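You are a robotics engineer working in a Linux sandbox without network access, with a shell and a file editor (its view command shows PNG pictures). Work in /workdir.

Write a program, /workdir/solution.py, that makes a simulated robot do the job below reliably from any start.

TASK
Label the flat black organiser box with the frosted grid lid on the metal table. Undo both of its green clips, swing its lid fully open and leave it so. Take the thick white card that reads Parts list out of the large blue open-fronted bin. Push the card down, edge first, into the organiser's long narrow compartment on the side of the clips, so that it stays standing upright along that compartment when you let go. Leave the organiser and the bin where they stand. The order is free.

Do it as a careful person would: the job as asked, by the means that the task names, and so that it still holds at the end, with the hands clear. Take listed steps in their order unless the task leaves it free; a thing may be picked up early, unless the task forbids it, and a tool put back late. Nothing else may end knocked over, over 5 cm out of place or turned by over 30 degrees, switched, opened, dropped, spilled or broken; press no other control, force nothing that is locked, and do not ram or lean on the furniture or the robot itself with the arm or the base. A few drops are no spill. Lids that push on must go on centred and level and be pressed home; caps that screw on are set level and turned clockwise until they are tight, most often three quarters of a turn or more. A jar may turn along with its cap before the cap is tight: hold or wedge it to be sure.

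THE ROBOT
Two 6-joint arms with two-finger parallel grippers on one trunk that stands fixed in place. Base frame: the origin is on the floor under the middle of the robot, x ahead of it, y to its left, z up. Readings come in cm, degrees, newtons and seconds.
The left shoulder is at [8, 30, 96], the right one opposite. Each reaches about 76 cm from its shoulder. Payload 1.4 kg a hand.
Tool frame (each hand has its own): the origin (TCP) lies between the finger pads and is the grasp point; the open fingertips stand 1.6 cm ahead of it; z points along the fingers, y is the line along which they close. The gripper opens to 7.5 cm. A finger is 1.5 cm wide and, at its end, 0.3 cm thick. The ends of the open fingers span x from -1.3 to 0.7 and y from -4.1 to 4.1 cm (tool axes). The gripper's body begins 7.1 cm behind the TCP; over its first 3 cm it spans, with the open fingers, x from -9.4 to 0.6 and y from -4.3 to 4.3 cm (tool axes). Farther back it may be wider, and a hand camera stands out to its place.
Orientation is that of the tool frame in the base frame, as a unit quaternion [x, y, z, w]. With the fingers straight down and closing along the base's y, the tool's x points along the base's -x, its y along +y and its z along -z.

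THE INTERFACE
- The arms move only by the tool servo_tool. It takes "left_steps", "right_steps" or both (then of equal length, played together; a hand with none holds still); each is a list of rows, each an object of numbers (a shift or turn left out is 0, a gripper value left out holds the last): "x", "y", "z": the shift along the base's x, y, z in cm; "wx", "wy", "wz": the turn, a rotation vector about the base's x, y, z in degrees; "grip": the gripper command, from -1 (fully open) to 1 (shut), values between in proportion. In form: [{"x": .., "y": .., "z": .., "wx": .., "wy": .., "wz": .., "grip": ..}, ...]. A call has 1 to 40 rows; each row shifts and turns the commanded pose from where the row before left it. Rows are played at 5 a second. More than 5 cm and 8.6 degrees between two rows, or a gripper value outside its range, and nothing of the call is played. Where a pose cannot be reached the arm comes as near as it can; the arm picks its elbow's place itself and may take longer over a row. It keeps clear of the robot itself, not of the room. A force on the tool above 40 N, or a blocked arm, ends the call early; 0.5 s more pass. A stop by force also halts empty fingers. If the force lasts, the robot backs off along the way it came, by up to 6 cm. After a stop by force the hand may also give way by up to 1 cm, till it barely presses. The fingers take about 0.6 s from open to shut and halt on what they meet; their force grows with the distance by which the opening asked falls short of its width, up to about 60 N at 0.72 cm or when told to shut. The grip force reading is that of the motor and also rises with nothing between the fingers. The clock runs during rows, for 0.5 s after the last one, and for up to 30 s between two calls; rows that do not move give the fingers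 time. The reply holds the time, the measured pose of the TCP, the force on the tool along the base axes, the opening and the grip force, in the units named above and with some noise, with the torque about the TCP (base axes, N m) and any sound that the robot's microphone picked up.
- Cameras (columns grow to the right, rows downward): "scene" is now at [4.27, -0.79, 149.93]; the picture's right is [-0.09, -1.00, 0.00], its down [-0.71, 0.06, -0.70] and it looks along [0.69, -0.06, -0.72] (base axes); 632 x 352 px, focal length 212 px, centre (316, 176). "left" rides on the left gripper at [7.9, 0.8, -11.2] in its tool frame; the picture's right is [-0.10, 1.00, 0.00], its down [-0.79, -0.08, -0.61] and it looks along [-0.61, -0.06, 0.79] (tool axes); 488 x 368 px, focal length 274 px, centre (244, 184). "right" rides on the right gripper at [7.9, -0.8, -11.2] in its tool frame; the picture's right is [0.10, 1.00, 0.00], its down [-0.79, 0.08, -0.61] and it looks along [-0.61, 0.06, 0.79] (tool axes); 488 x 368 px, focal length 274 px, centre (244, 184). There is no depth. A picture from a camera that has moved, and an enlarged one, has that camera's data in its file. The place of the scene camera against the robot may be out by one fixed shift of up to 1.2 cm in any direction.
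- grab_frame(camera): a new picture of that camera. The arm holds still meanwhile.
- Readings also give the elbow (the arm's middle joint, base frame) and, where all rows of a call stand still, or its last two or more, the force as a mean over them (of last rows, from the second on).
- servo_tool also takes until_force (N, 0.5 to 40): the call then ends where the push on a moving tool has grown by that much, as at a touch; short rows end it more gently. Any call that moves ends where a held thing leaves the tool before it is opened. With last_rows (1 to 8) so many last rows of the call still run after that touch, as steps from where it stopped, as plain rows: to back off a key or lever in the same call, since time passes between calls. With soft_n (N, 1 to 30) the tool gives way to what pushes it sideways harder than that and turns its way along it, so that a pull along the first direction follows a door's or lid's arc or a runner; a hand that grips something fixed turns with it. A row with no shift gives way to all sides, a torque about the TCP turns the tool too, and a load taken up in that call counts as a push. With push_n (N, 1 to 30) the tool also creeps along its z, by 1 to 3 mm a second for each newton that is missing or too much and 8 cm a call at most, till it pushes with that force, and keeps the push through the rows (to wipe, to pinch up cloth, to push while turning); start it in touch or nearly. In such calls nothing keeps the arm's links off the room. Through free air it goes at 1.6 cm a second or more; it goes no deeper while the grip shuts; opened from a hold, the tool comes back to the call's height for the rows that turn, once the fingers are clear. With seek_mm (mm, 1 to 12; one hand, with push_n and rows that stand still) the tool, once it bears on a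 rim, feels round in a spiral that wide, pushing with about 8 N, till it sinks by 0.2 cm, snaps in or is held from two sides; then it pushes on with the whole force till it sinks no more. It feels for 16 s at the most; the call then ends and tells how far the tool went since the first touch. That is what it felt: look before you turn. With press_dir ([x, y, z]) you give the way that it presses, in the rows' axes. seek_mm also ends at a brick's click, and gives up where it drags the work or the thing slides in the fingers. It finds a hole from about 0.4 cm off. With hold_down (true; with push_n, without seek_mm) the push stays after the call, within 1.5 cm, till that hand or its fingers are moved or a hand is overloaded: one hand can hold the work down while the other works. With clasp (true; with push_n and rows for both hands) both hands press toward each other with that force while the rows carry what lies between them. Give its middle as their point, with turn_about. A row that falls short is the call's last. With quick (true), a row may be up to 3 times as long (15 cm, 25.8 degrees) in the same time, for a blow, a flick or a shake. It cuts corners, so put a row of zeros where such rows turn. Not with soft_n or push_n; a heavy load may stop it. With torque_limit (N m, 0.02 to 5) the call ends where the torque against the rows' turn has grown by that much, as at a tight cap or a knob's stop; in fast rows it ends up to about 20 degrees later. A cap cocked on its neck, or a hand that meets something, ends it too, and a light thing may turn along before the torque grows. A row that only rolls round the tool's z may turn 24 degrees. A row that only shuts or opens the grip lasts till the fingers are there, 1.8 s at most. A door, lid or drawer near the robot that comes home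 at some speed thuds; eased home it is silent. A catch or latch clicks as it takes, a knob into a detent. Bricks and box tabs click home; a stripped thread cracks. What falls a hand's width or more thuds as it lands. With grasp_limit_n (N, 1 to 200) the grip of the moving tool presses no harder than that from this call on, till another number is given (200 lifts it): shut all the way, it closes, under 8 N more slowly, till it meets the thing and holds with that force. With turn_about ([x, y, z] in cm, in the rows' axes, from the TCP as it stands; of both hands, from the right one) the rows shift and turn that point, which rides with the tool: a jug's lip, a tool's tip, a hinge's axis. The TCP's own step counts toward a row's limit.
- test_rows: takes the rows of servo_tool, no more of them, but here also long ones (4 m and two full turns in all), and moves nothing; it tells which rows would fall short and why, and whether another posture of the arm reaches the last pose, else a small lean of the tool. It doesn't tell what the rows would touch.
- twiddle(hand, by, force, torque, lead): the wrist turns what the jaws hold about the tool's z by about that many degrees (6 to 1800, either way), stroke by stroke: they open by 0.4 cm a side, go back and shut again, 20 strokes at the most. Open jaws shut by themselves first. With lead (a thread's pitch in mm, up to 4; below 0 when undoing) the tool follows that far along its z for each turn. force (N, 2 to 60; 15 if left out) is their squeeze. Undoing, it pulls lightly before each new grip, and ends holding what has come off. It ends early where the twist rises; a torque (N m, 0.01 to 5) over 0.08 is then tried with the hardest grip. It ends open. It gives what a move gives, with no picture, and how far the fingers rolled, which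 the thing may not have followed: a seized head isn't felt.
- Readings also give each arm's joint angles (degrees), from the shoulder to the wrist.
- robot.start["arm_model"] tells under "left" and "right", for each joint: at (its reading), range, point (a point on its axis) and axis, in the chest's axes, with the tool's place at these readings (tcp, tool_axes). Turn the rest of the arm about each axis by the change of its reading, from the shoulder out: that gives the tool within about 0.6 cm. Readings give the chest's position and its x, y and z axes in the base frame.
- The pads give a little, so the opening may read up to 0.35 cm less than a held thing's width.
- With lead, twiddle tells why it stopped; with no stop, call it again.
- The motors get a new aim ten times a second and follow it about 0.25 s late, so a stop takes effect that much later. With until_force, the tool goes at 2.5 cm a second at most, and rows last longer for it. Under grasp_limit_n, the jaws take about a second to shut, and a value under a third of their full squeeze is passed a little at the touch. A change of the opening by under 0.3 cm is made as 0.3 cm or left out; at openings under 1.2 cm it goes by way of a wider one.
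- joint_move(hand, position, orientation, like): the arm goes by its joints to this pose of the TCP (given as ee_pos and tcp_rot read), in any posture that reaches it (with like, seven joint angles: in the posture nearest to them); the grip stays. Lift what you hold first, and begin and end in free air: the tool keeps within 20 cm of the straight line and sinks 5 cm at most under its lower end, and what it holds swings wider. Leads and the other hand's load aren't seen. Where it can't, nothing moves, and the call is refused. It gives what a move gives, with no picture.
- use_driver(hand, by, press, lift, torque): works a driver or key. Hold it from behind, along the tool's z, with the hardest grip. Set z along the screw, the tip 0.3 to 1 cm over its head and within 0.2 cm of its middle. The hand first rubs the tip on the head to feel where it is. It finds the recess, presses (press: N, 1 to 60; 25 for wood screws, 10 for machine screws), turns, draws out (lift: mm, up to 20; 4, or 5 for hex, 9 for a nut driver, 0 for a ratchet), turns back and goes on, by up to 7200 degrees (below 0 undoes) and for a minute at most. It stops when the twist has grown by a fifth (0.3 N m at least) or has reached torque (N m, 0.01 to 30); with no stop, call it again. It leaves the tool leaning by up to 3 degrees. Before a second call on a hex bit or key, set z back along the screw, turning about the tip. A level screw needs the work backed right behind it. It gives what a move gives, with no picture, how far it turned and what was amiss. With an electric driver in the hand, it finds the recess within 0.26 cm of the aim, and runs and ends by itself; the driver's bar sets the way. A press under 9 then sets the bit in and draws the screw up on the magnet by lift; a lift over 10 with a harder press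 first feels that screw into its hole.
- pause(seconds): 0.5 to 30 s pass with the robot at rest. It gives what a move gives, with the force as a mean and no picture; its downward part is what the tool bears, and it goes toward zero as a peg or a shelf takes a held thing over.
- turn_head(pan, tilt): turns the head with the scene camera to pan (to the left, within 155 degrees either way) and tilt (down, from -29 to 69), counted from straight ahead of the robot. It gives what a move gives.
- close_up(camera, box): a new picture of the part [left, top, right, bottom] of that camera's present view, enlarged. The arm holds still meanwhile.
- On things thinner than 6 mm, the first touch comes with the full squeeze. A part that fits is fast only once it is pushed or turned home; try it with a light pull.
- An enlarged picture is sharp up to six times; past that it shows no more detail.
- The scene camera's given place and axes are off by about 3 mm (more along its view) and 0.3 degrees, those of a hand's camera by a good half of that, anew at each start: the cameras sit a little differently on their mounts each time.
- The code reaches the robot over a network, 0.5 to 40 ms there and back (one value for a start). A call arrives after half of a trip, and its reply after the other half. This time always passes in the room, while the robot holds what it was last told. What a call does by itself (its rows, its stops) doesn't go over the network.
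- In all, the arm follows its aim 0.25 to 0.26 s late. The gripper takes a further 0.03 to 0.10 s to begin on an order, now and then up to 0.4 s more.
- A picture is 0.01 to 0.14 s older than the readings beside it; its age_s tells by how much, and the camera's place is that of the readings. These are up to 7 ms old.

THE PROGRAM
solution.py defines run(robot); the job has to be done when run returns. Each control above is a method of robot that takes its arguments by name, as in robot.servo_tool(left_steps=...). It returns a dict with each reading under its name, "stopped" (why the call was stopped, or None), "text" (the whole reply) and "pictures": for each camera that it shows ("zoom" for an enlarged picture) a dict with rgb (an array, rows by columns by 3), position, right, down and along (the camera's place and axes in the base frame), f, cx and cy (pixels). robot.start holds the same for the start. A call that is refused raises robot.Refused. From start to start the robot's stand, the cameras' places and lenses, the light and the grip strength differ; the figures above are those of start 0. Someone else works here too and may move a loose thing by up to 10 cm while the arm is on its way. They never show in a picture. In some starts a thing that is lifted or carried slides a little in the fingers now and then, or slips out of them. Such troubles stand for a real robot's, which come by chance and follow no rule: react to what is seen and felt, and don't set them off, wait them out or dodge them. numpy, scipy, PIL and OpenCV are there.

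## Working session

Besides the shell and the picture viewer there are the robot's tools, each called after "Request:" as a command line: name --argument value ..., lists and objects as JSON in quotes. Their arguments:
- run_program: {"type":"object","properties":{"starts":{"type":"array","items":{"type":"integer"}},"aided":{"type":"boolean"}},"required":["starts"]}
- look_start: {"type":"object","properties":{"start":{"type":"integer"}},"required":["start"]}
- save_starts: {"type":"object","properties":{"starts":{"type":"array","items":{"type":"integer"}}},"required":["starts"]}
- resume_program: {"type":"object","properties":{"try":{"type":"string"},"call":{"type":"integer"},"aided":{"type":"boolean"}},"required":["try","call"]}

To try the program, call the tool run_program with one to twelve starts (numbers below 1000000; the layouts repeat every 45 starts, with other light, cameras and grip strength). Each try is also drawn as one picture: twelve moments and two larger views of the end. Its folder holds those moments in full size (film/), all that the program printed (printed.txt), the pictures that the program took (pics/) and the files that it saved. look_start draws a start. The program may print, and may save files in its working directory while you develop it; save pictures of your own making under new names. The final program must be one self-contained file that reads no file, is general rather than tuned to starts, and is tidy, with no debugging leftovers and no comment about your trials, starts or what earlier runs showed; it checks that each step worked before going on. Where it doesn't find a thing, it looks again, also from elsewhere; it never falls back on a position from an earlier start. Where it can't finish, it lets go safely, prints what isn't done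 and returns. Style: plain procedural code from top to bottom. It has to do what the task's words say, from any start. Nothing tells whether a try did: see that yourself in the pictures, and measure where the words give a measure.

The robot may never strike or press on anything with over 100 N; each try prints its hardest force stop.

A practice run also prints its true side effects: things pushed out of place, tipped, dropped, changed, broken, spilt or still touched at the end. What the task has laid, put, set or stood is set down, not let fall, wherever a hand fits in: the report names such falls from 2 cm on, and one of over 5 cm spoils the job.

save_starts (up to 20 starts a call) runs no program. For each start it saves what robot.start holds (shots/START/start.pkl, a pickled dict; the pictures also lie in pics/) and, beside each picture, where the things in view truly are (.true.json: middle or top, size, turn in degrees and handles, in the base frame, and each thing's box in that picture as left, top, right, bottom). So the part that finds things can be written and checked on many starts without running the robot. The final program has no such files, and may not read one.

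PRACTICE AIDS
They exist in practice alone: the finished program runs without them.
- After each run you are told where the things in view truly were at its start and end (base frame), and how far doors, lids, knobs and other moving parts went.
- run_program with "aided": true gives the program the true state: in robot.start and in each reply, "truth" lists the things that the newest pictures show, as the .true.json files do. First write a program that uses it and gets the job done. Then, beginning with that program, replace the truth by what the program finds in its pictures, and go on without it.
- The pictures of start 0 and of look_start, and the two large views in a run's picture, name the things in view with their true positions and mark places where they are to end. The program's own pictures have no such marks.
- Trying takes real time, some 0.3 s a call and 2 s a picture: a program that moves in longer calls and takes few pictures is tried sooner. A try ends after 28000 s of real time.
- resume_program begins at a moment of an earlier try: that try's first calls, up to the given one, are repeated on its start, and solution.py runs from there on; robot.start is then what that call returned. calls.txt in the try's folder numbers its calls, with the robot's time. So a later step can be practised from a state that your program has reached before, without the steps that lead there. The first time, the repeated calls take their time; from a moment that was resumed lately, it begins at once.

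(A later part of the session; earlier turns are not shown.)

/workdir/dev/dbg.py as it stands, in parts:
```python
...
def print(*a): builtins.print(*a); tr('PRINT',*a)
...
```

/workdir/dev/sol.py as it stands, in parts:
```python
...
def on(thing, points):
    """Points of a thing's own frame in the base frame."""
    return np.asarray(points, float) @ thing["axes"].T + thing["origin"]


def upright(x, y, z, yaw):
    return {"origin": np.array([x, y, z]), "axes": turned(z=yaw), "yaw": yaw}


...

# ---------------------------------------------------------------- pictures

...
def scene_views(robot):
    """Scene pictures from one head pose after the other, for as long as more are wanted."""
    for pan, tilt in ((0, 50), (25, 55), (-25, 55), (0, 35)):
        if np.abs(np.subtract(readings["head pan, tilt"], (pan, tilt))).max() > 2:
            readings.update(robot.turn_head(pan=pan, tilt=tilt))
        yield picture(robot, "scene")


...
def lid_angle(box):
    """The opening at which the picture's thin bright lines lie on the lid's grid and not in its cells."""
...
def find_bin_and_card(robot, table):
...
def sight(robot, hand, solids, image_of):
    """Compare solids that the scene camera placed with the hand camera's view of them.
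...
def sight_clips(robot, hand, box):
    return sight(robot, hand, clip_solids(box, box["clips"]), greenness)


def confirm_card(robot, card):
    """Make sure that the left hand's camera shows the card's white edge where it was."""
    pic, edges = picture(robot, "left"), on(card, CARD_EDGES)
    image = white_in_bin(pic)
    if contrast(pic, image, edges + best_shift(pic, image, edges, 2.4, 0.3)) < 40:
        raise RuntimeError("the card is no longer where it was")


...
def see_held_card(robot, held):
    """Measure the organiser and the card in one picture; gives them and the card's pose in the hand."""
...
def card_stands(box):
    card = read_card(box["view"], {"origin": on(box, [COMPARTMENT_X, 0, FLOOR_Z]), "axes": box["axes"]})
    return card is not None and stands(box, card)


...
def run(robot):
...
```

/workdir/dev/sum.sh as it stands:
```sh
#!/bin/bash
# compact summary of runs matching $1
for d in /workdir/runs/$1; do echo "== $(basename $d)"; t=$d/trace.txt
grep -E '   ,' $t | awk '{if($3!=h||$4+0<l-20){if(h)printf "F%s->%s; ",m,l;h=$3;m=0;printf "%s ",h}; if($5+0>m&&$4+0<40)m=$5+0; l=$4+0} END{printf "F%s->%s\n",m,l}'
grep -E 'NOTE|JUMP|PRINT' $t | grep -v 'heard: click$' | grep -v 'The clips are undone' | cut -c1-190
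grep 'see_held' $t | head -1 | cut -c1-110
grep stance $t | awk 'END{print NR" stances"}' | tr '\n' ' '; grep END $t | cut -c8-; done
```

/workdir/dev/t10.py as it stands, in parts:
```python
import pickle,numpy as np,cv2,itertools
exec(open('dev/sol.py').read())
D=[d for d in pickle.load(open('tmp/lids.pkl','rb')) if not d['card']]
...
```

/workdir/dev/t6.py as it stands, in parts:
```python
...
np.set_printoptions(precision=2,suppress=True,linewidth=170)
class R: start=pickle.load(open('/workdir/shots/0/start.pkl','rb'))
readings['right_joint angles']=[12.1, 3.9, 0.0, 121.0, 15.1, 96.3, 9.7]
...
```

Request:
run_program --starts '[63,64,65,66,67,68]'

```text
start 63: the program ran to its end; ended at 196 s after 169 calls; force stops 0; side effects: none; picture: runs/042_start63/film.png
truly, at the start (base frame, cm): near organiser front clip middle [50.7, -18.0, 89.3], turned to 0.0 degrees (shut 0.0, open 75.0); near organiser rear clip middle [50.7, -2.0, 89.3], turned to 0.0 degrees (shut 0.0, open 75.0); near organiser lid middle [58.6, -10.0, 90.4], turned to -0.0 degrees (shut 0.0, open 105.0); parts manual middle [61.0, 13.9, 93.6], turned -90.0 degrees; near organiser compartment top [55.3, -10.0, 85.4], turned 0.0 degrees; stacking bin middle [61.0, 22.0, 91.2], turned -90.0 degrees; parts organiser middle [59.0, -10.0, 87.5], turned 0.0 degrees; front pull cord middle [78.7, -17.5, 86.1]; cabinet latch middle [47.6, 59.7, 59.5], turned to -0.0 degrees (shut 0.0, open 90.0); control cabinet door middle [48.0, 37.1, 47.0], turned to 0.0 degrees (shut 0.0, open 115.0); round flask middle [81.8, 39.5, 91.8], turned -90.0 degrees
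truly, at the end (base frame, cm): near organiser front clip middle [50.1, -18.4, 87.0], turned to 75.0 degrees (shut 0.0, open 75.0); near organiser rear clip middle [49.5, -2.4, 87.0], turned to 75.0 degrees (shut 0.0, open 75.0); near organiser lid middle [69.2, -9.6, 97.8], turned to 105.0 degrees (shut 0.0, open 105.0); parts manual middle [55.9, -10.7, 93.6], turned -178.0 degrees; near organiser compartment top [55.9, -10.2, 85.4], turned 2.0 degrees; stacking bin middle [61.0, 22.0, 91.2], turned -90.0 degrees
truly, parts that move: near organiser front clip turns from 0 (shut) to 75 (open) degrees: 0 at the start, 0 to 75 on the way, 75 at the end; near organiser rear clip turns from 0 (shut) to 75 (open) degrees: 0 at the start, 0 to 75 on the way, 75 at the end; near organiser lid turns from 0 (shut) to 105 (open) degrees: -0 at the start, -0 to 105 on the way, 105 at the end; cabinet latch turns from 0 (shut) to 90 (open) degrees: -0 at the start, -0 to -0 on the way, -0 at the end; control cabinet door turns from 0 (shut) to 115 (open) degrees: 0 at the start, 0 to 0 on the way, 0 at the end; waffle iron lid turns from 0 (shut) to 100 (open) degrees: -0 at the start, -0 to -0 on the way, -0 at the end; browning dial turns from 0 (shut) to 240 (open) degrees: 0 at the start, 0 to 0 on the way, 0 at the end
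The clips are undone, the lid is open and the card stands in the organiser.

start 64: the program ran to its end; ended at 190 s after 169 calls; force stops 0; side effects: none; picture: runs/042_start64/film.png
truly, at the start (base frame, cm): near organiser front clip middle [40.7, -18.0, 89.3], turned to 0.0 degrees (shut 0.0, open 75.0); near organiser rear clip middle [40.7, -2.0, 89.3], turned to 0.0 degrees (shut 0.0, open 75.0); near organiser lid middle [48.6, -10.0, 90.4], turned to -0.0 degrees (shut 0.0, open 105.0); parts manual middle [51.0, 13.9, 93.6], turned -90.0 degrees; parts organiser middle [49.0, -10.0, 87.5], turned 0.0 degrees; stacking bin middle [51.0, 22.0, 91.2], turned -90.0 degrees; front pull cord middle [68.7, -17.5, 86.1]; lid pull block middle [73.5, -16.2, 86.8], turned -90.0 degrees; rear pull cord middle [75.5, -16.0, 86.2]; waffle iron lid middle [79.5, -34.6, 92.5], turned to -0.0 degrees (shut 0.0, open 100.0); waffle iron middle [79.9, -34.6, 87.7], turned -90.0 degrees; browning dial middle [80.5, -34.6, 95.4], turned to 0.0 degrees (shut 0.0, open 240.0); cabinet latch middle [37.6, 59.7, 59.5], turned to -0.0 degrees (shut 0.0, open 90.0); round flask middle [71.8, 39.5, 91.8], turned -90.0 degrees; control cabinet door middle [38.0, 37.1, 47.0], turned to 0.0 degrees (shut 0.0, open 115.0); paper towel middle [82.8, -34.0, 85.0], its own corners [[65.8, -23.0, 85.0], [65.8, -45.0, 85.0], [99.8, -45.0, 85.0], [99.8, -23.0, 85.0]], 100% lying open
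truly, at the end (base frame, cm): near organiser front clip middle [40.4, -18.4, 87.0], turned to 75.0 degrees (shut 0.0, open 75.0); near organiser rear clip middle [39.7, -2.4, 87.1], turned to 72.1 degrees (shut 0.0, open 75.0); near organiser lid middle [59.4, -9.6, 97.8], turned to 105.0 degrees (shut 0.0, open 105.0); parts manual middle [46.7, -10.6, 93.6], turned -178.0 degrees; near organiser compartment top [46.2, -10.1, 85.4], turned 2.0 degrees; stacking bin middle [51.0, 22.0, 91.2], turned -90.0 degrees; parts organiser middle [49.8, -10.0, 87.5], turned 2.0 degrees
truly, parts that move: near organiser front clip turns from 0 (shut) to 75 (open) degrees: 0 at the start, 0 to 75 on the way, 75 at the end; near organiser rear clip turns from 0 (shut) to 75 (open) degrees: 0 at the start, 0 to 75 on the way, 72.1 at the end; near organiser lid turns from 0 (shut) to 105 (open) degrees: -0 at the start, -0 to 105 on the way, 105 at the end; waffle iron lid turns from 0 (shut) to 100 (open) degrees: -0 at the start, -0 to -0 on the way, -0 at the end; browning dial turns from 0 (shut) to 240 (open) degrees: 0 at the start, 0 to 0 on the way, 0 at the end; cabinet latch turns from 0 (shut) to 90 (open) degrees: -0 at the start, -0 to -0 on the way, -0 at the end; control cabinet door turns from 0 (shut) to 115 (open) degrees: 0 at the start, 0 to 0 on the way, 0 at the end
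The clips are undone, the lid is open and the card stands in the organiser.

start 65: the program ran to its end; ended at 190 s after 166 calls; force stops 0; side effects: none; picture: runs/042_start65/film.png
truly, at the start (base frame, cm): near organiser front clip middle [40.7, -13.0, 89.3], turned to 0.0 degrees (shut 0.0, open 75.0); near organiser rear clip middle [40.7, 3.0, 89.3], turned to 0.0 degrees (shut 0.0, open 75.0); near organiser lid middle [48.6, -5.0, 90.4], turned to -0.0 degrees (shut 0.0, open 105.0); parts manual middle [51.0, 18.9, 93.6], turned -90.0 degrees; stacking bin middle [51.0, 27.0, 91.2], turned -90.0 degrees; parts organiser middle [49.0, -5.0, 87.5], turned 0.0 degrees; front pull cord middle [68.7, -12.5, 86.1]; lid pull block middle [73.5, -11.2, 86.8], turned -90.0 degrees; waffle iron lid middle [79.5, -29.6, 92.5], turned to -0.0 degrees (shut 0.0, open 100.0); waffle iron middle [79.9, -29.6, 87.7], turned -90.0 degrees; rear pull cord middle [75.5, -11.0, 86.2]; browning dial middle [80.5, -29.6, 95.4], turned to 0.0 degrees (shut 0.0, open 240.0); paper towel middle [82.8, -29.0, 85.0], its own corners [[65.8, -18.0, 85.0], [65.8, -40.0, 85.0], [99.8, -40.0, 85.0], [99.8, -18.0, 85.0]], 100% lying open; round flask middle [71.8, 44.5, 91.8], turned -90.0 degrees; control cabinet door middle [38.0, 42.1, 47.0], turned to 0.0 degrees (shut 0.0, open 115.0)
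truly, at the end (base frame, cm): near organiser front clip middle [39.9, -13.2, 87.0], turned to 75.0 degrees (shut 0.0, open 75.0); near organiser rear clip middle [39.5, 2.8, 87.0], turned to 75.0 degrees (shut 0.0, open 75.0); near organiser lid middle [59.0, -4.7, 97.8], turned to 105.0 degrees (shut 0.0, open 105.0); parts manual middle [45.8, -5.6, 93.6], turned -180.0 degrees; near organiser compartment top [45.8, -5.0, 85.4], turned 1.0 degrees; stacking bin middle [51.0, 27.0, 91.2], turned -90.0 degrees; parts organiser middle [49.5, -4.9, 87.5], turned 1.0 degrees
truly, parts that move: near organiser front clip turns from 0 (shut) to 75 (open) degrees: 0 at the start, 0 to 75 on the way, 75 at the end; near organiser rear clip turns from 0 (shut) to 75 (open) degrees: 0 at the start, 0 to 75 on the way, 75 at the end; near organiser lid turns from 0 (shut) to 105 (open) degrees: -0 at the start, -0 to 105 on the way, 105 at the end; waffle iron lid turns from 0 (shut) to 100 (open) degrees: -0 at the start, -0 to -0 on the way, -0 at the end; browning dial turns from 0 (shut) to 240 (open) degrees: 0 at the start, 0 to 0 on the way, 0 at the end; control cabinet door turns from 0 (shut) to 115 (open) degrees: 0 at the start, 0 to 0 on the way, 0 at the end
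The clips are undone, the lid is open and the card stands in the organiser.

start 66: the program ran to its end; ended at 202 s after 170 calls; force stops 0; side effects: none; picture: runs/042_start66/film.png
truly, at the start (base frame, cm): near organiser front clip middle [45.7, -23.0, 89.3], turned to 0.0 degrees (shut 0.0, open 75.0); near organiser rear clip middle [45.7, -7.0, 89.3], turned to 0.0 degrees (shut 0.0, open 75.0); near organiser lid middle [53.6, -15.0, 90.4], turned to -0.0 degrees (shut 0.0, open 105.0); parts manual middle [56.0, 8.9, 93.6], turned -90.0 degrees; parts organiser middle [54.0, -15.0, 87.5], turned 0.0 degrees; stacking bin middle [56.0, 17.0, 91.2], turned -90.0 degrees; front pull cord middle [73.7, -22.5, 86.1]; cabinet latch middle [42.6, 54.7, 59.5], turned to -0.0 degrees (shut 0.0, open 90.0); lid pull block middle [78.5, -21.2, 86.8], turned -90.0 degrees; rear pull cord middle [80.5, -21.0, 86.2]; control cabinet door middle [43.0, 32.1, 47.0], turned to 0.0 degrees (shut 0.0, open 115.0)
truly, at the end (base frame, cm): near organiser front clip middle [46.4, -23.4, 87.0], turned to 75.0 degrees (shut 0.0, open 75.0); near organiser rear clip middle [45.1, -7.4, 87.0], turned to 75.0 degrees (shut 0.0, open 75.0); near organiser lid middle [65.0, -13.8, 97.8], turned to 105.0 degrees (shut 0.0, open 105.0); parts manual middle [52.1, -15.5, 93.6], turned -175.0 degrees; near organiser compartment top [51.8, -14.9, 85.4], turned 5.0 degrees; stacking bin middle [56.0, 17.0, 91.2], turned -90.0 degrees; parts organiser middle [55.5, -14.6, 87.5], turned 5.0 degrees
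truly, parts that move: near organiser front clip turns from 0 (shut) to 75 (open) degrees: 0 at the start, 0 to 75 on the way, 75 at the end; near organiser rear clip turns from 0 (shut) to 75 (open) degrees: 0 at the start, 0 to 75 on the way, 75 at the end; near organiser lid turns from 0 (shut) to 105 (open) degrees: -0 at the start, -0 to 105 on the way, 105 at the end; cabinet latch turns from 0 (shut) to 90 (open) degrees: -0 at the start, -0 to -0 on the way, -0 at the end; control cabinet door turns from 0 (shut) to 115 (open) degrees: 0 at the start, 0 to 0 on the way, 0 at the end; waffle iron lid turns from 0 (shut) to 100 (open) degrees: -0 at the start, -0 to -0 on the way, -0 at the end; browning dial turns from 0 (shut) to 240 (open) degrees: 0 at the start, 0 to 0 on the way, 0 at the end
The clips are undone, the lid is open and the card stands in the organiser.

start 67: the program ran to its end; ended at 197 s after 167 calls; force stops 0; side effects: none; picture: runs/042_start67/film.png
truly, at the start (base frame, cm): near organiser front clip middle [45.7, -18.0, 89.3], turned to 0.0 degrees (shut 0.0, open 75.0); near organiser rear clip middle [45.7, -2.0, 89.3], turned to 0.0 degrees (shut 0.0, open 75.0); near organiser lid middle [53.6, -10.0, 90.4], turned to -0.0 degrees (shut 0.0, open 105.0); parts manual middle [56.0, 13.9, 93.6], turned -90.0 degrees; near organiser compartment top [50.3, -10.0, 85.4], turned 0.0 degrees; parts organiser middle [54.0, -10.0, 87.5], turned 0.0 degrees; stacking bin middle [56.0, 22.0, 91.2], turned -90.0 degrees; front pull cord middle [73.7, -17.5, 86.1]; lid pull block middle [78.5, -16.2, 86.8], turned -90.0 degrees; cabinet latch middle [42.6, 59.7, 59.5], turned to -0.0 degrees (shut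 0.0, open 90.0); rear pull cord middle [80.5, -16.0, 86.2]; control cabinet door middle [43.0, 37.1, 47.0], turned to 0.0 degrees (shut 0.0, open 115.0)
truly, at the end (base frame, cm): near organiser front clip middle [44.8, -18.1, 87.0], turned to 75.0 degrees (shut 0.0, open 75.0); near organiser rear clip middle [44.5, -2.1, 87.0], turned to 75.0 degrees (shut 0.0, open 75.0); near organiser lid middle [64.1, -9.7, 97.8], turned to 105.0 degrees (shut 0.0, open 105.0); parts manual middle [50.6, -10.4, 93.6], turned -179.0 degrees; near organiser compartment top [50.8, -10.0, 85.4], turned 1.0 degrees; stacking bin middle [56.0, 22.0, 91.2], turned -90.0 degrees; parts organiser middle [54.5, -9.9, 87.5], turned 1.0 degrees
truly, parts that move: near organiser front clip turns from 0 (shut) to 75 (open) degrees: 0 at the start, 0 to 75 on the way, 75 at the end; near organiser rear clip turns from 0 (shut) to 75 (open) degrees: 0 at the start, 0 to 75 on the way, 75 at the end; near organiser lid turns from 0 (shut) to 105 (open) degrees: -0 at the start, -0 to 105 on the way, 105 at the end; cabinet latch turns from 0 (shut) to 90 (open) degrees: -0 at the start, -0 to -0 on the way, -0 at the end; control cabinet door turns from 0 (shut) to 115 (open) degrees: 0 at the start, 0 to 0 on the way, 0 at the end; waffle iron lid turns from 0 (shut) to 100 (open) degrees: -0 at the start, -0 to -0 on the way, -0 at the end; browning dial turns from 0 (shut) to 240 (open) degrees: 0 at the start, 0 to 0 on the way, 0 at the end
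The clips are undone, the lid is open and the card stands in the organiser.

start 68: the program ran to its end; ended at 196 s after 173 calls; force stops 0; side effects: none; picture: runs/042_start68/film.png
truly, at the start (base frame, cm): near organiser front clip middle [50.7, -18.0, 89.3], turned to 0.0 degrees (shut 0.0, open 75.0); near organiser rear clip middle [50.7, -2.0, 89.3], turned to 0.0 degrees (shut 0.0, open 75.0); near organiser lid middle [58.6, -10.0, 90.4], turned to -0.0 degrees (shut 0.0, open 105.0); parts manual middle [61.0, 13.9, 93.6], turned -90.0 degrees; stacking bin middle [61.0, 22.0, 91.2], turned -90.0 degrees; parts organiser middle [59.0, -10.0, 87.5], turned 0.0 degrees; front pull cord middle [78.7, -17.5, 86.1]; cabinet latch middle [47.6, 59.7, 59.5], turned to -0.0 degrees (shut 0.0, open 90.0); control cabinet door middle [48.0, 37.1, 47.0], turned to 0.0 degrees (shut 0.0, open 115.0); round flask middle [81.8, 39.5, 91.8], turned -90.0 degrees
truly, at the end (base frame, cm): near organiser front clip middle [49.8, -18.1, 87.0], turned to 75.0 degrees (shut 0.0, open 75.0); near organiser rear clip middle [50.4, -2.2, 87.0], turned to 75.0 degrees (shut 0.0, open 75.0); near organiser lid middle [69.4, -10.8, 97.8], turned to 105.0 degrees (shut 0.0, open 105.0); parts manual middle [56.0, -10.7, 93.6], turned 179.0 degrees; near organiser compartment top [56.2, -10.4, 85.4], turned -2.0 degrees; stacking bin middle [61.0, 22.0, 91.2], turned -90.0 degrees
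truly, parts that move: near organiser front clip turns from 0 (shut) to 75 (open) degrees: 0 at the start, 0 to 75 on the way, 75 at the end; near organiser rear clip turns from 0 (shut) to 75 (open) degrees: 0 at the start, 0 to 75 on the way, 75 at the end; near organiser lid turns from 0 (shut) to 105 (open) degrees: -0 at the start, -0 to 105 on the way, 105 at the end; cabinet latch turns from 0 (shut) to 90 (open) degrees: -0 at the start, -0 to -0 on the way, -0 at the end; control cabinet door turns from 0 (shut) to 115 (open) degrees: 0 at the start, 0 to 0 on the way, 0 at the end; waffle iron lid turns from 0 (shut) to 100 (open) degrees: -0 at the start, -0 to -0 on the way, -0 at the end; browning dial turns from 0 (shut) to 240 (open) degrees: 0 at the start, 0 to 0 on the way, 0 at the end
The clips are undone, the lid is open and the card stands in the organiser.
```

View /workdir/runs/042_start66/film.png

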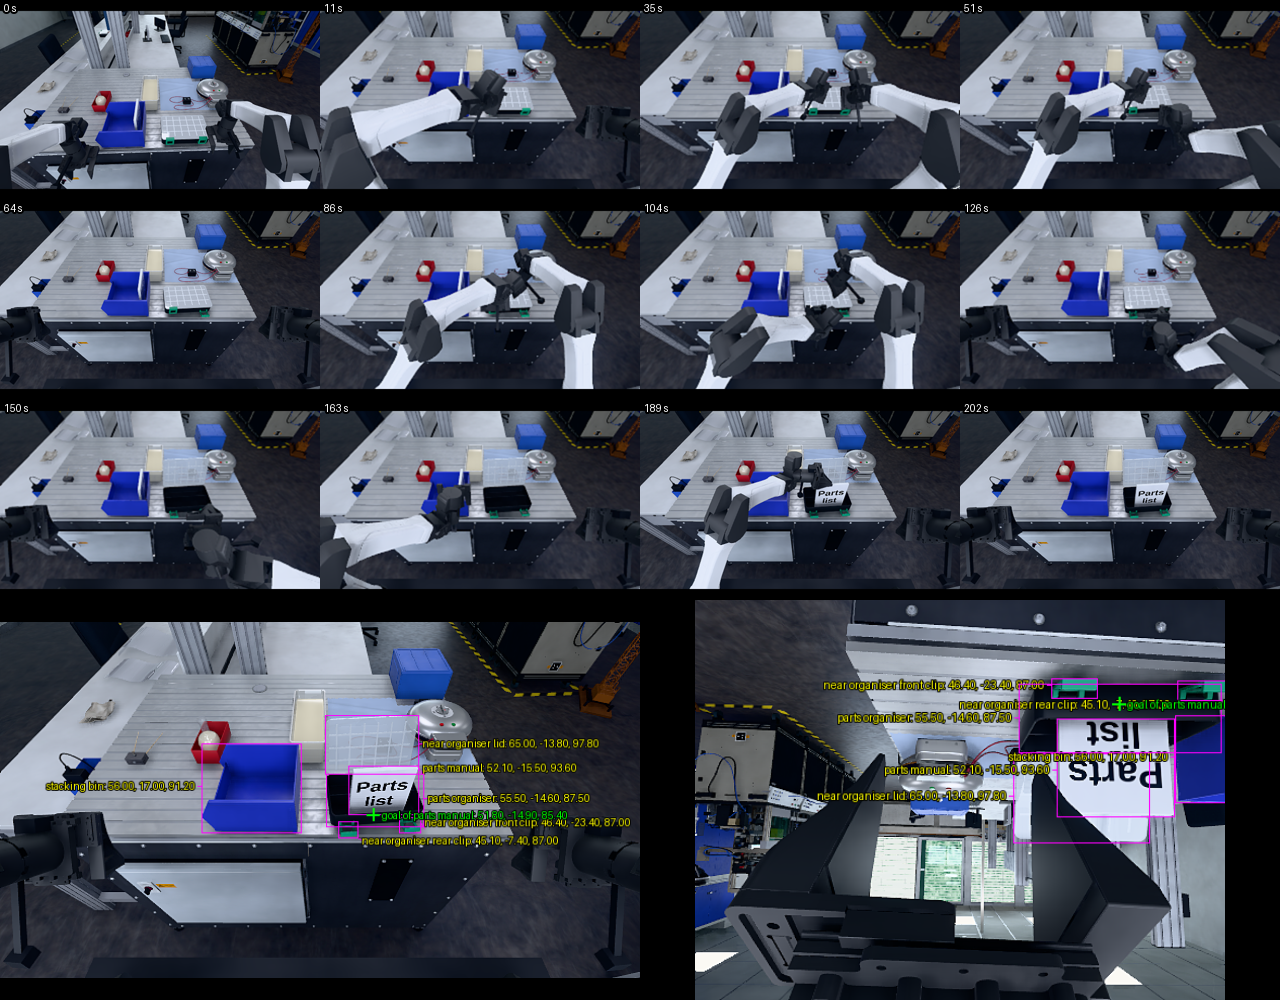

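```bash
cd /workdir; dev/sum.sh '042_*'; grep -E 'stance' runs/042_start6[3468]/trace.txt | cut -c1-120
```

```text
== 042_start63
left F6->81; right F4.5->81
  175 see_held_card moved in hand [ 0.21 -1.19  1.26] [ 2.33 -3.44  1.21]
4 stances ND 
== 042_start64
left F5->84; right F6->86
  170 see_held_card moved in hand [-0.32  1.33 -0.95] [ 2.97  3.18 -1.02]
4 stances ND 
== 042_start65
left F4->81; right F5.5->85
  170 see_held_card moved in hand [ 1.05 -1.15  1.66] [ 4.59 -8.41  1.83]
4 stances ND 
== 042_start66
right F8.5->79; left F5->83
  180 see_held_card moved in hand [ 0.41  1.79 -2.29] [3.58 2.46 0.11]
4 stances ND 
== 042_start67
left F6->84; right F6.5->84
  176 see_held_card moved in hand [-0.39 -0.28 -0.48] [-0.48  0.86 -0.11]
4 stances ND 
== 042_start68
right F5->86; left F8->80
  168 NOTE ['carry_card'] left hand out of reach, approached as far as the arm can: row 12 (row 12: the arm is stretched; short by 0.7 cm and 2.0 degrees)
  171 NOTE ['carry_card'] left hand out of reach, approached as far as the arm can: row 1 (row 1: the arm is stretched; short by 0.7 cm and 2.0 degrees)
  173 NOTE ['stand_card'] left hand out of reach, approached as far as the arm can: row 2 (row 2: the arm is stretched; short by 1.3 cm and 3.0 degrees)
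  175 NOTE ['stand_card'] left hand out of reach, approached as far as the arm can: row 1 (row 1: the arm is stretched; short by 0.4 cm and 1.0 degrees)
  188 NOTE ['let_go'] left hand out of reach, approached as far as the arm can: row 5 (row 5: the arm is stretched; short by 0.6 cm and 0.0 degrees)
  173 see_held_card moved in hand [-0.15 -0.   -0.52] [-0.51  2.04 -1.43]
5 stances ND 
runs/042_start63/trace.txt:  179 stance [-3.58 -0.62  2.1 ] [-0.04 -0.21 -0.74] 
runs/042_start63/trace.txt:  183 stance [-3.69 -0.53  0.46] [ 0.15 -0.13 -0.54] 
runs/042_start63/trace.txt:  188 stance [-3.55 -0.61  0.2 ] [-0.09  0.25 -0.88] 
runs/042_start63/trace.txt:  196 stance [-3.72 -0.56  0.5 ] [-0.22 -0.45 -0.76] 
runs/042_start64/trace.txt:  174 stance [-3.14 -0.27  1.39] [1.05 0.08 0.07] 
runs/042_start64/trace.txt:  177 stance [-3.09 -0.44  0.56] [ 0.73 -0.12 -0.21] 
runs/042_start64/trace.txt:  182 stance [-3.07 -0.45  0.37] [ 0.39 -0.43  0.1 ] 
runs/042_start64/trace.txt:  190 stance [-3.2  -0.45  0.56] [ 0.07 -0.53 -0.15] 
runs/042_start66/trace.txt:  185 stance [-3.38 -0.58  2.52] [-0.18 -0.65  0.06] 
runs/042_start66/trace.txt:  189 stance [-3.5  -0.64  0.51] [-0.25 -0.33 -0.2 ] 
runs/042_start66/trace.txt:  194 stance [-3.28 -0.68  0.35] [-0.03 -1.08  0.48] 
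runs/042_start66/trace.txt:  202 stance [-3.43 -0.67  0.43] [-0.24 -0.42 -0.28] 
runs/042_start68/trace.txt:  178 stance [-2.31 -0.94  3.54] [-0.59 -1.75 -0.66] 
runs/042_start68/trace.txt:  180 stance [-3.55 -0.43  0.95] [ 0.21  1.03 -0.11] 
runs/042_start68/trace.txt:  183 stance [-3.77 -0.27  0.53] [0.67 1.53 0.61] 
runs/042_start68/trace.txt:  188 stance [-3.73 -0.38  0.31] [-0.14  0.27  0.17] 
runs/042_start68/trace.txt:  196 stance [-3.73 -0.37  0.39] [-0.25 -0.27  0.41] 
```

```bash
cd /workdir; python3 -m pyflakes dev/sol.py 2>&1 | head; python3 - <<'E'
import ast,re,pickle,numpy as np,sys
src=open('dev/sol.py').read(); t=ast.parse(src)
names=[n.name for n in t.body if isinstance(n,ast.FunctionDef)]+[x.id for n in t.body if isinstance(n,ast.Assign) for x in n.targets]
print('unused:',[n for n in names if len(re.findall(r'\b'+n+r'\b',src))<2]); print('longest line',max(map(len,src.split('\n'))))
sys.path.insert(0,'dev'); import sol
st=pickle.load(open('shots/0/start.pkl','rb'))
class R:
    class Refused(Exception): pass
    def __init__(s,kind): s.start=st; s.kind=kind; s.n=0
    def pic(s,c):
        p=dict(st['pictures'][c]); sh=p['rgb'].shape
        rng=np.random.default_rng(s.n); s.n+=1
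        if s.kind=='black': p['rgb']=np.zeros(sh,np.uint8)
        elif s.kind=='white': p['rgb']=np.full(sh,255,np.uint8)
        elif s.kind=='noise': p['rgb']=rng.integers(0,255,sh).astype(np.uint8)
        elif s.kind=='blobs':
            import cv2; p['rgb']=cv2.resize(rng.integers(0,255,(30,50,3)).astype(np.uint8),sh[1::-1])
        return p
    def servo_tool(s,**k): return {'stopped':None}
    def turn_head(s,pan,tilt): return {'head pan, tilt':[pan,tilt]}
    def pause(s,**k): return {}
    def grab_frame(s,camera): return {'pictures':{camera:s.pic(camera)}}
    def close_up(s,camera,box): return {'pictures':{'zoom':s.pic(camera)}}
for k in ('black','white','noise','blobs'):
    r=R(k); sol.run(r)
    box={**sol.upright(50,-5,85,0),'clips':[0,0],'view':r.pic('scene')}
    held={'origin':np.array([-14.8,0,2.7]),'axes':np.eye(3)}
    for f in (lambda:sol.find_bin_and_card(r,85),lambda:sol.sight_clips(r,'left',box),lambda:sol.confirm_card(r,sol.upright(50,20,85,90)),lambda:sol.see_held_card(r,held),lambda:sol.lid_angle(box),lambda:sol.card_stands(box),lambda:sol.sight(r,'left',sol.on(sol.upright(-50,20,85,0),sol.BIN),sol.blueness)):
        try: x=f(); print('   ->',str(x)[:50].replace('\n',' '))
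        except RuntimeError as e: print('   RT',e)
E
```

```text
python3.13: No module named pyflakes
unused: ['run']
longest line 114
Not done: undo the clips, open the lid, stand the card in the organiser (the organiser was not found).
   RT no card was found standing in the bin
   RT the left hand does not see its work where it was
   RT the card is no longer where it was
   RT the card is not seen over the organiser
   -> 0
   -> False
   RT the left hand does not see its work where it was
Not done: undo the clips, open the lid, stand the card in the organiser (the organiser was not found).
   RT no card was found standing in the bin
   RT the left hand does not see its work where it was
   RT the card is no longer where it was
   RT the card is not seen over the organiser
   -> 0
   -> False
   RT the left hand does not see its work where it was
Not done: undo the clips, open the lid, stand the card in the organiser (the organiser was not found).
   RT no card was found standing in the bin
   RT the left hand does not see its work where it was
   RT the card is no longer where it was
   RT the card is not seen over the organiser
   -> 47
   -> False
   RT the left hand does not see its work where it was
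Not done: undo the clips, open the lid, stand the card in the organiser (the organiser was not found).
   RT no card was found standing in the bin
   RT the left hand does not see its work where it was
   RT the card is no longer where it was
   RT the card is not seen over the organiser
   -> 29
   -> False
   RT the left hand does not see its work where it was
```

```bash
cd /workdir; cp dev/sol.py solution.py; grep -nE "open\(|pickle|truth|print\(" solution.py
```

```text
585:def lid_open(box):
770:            print("Looking again:", trouble)
784:        print("The clips are undone, the lid is open and the card stands in the organiser.")
786:        print(f"Not done: {', '.join(to_do)} ({trouble}).")
```

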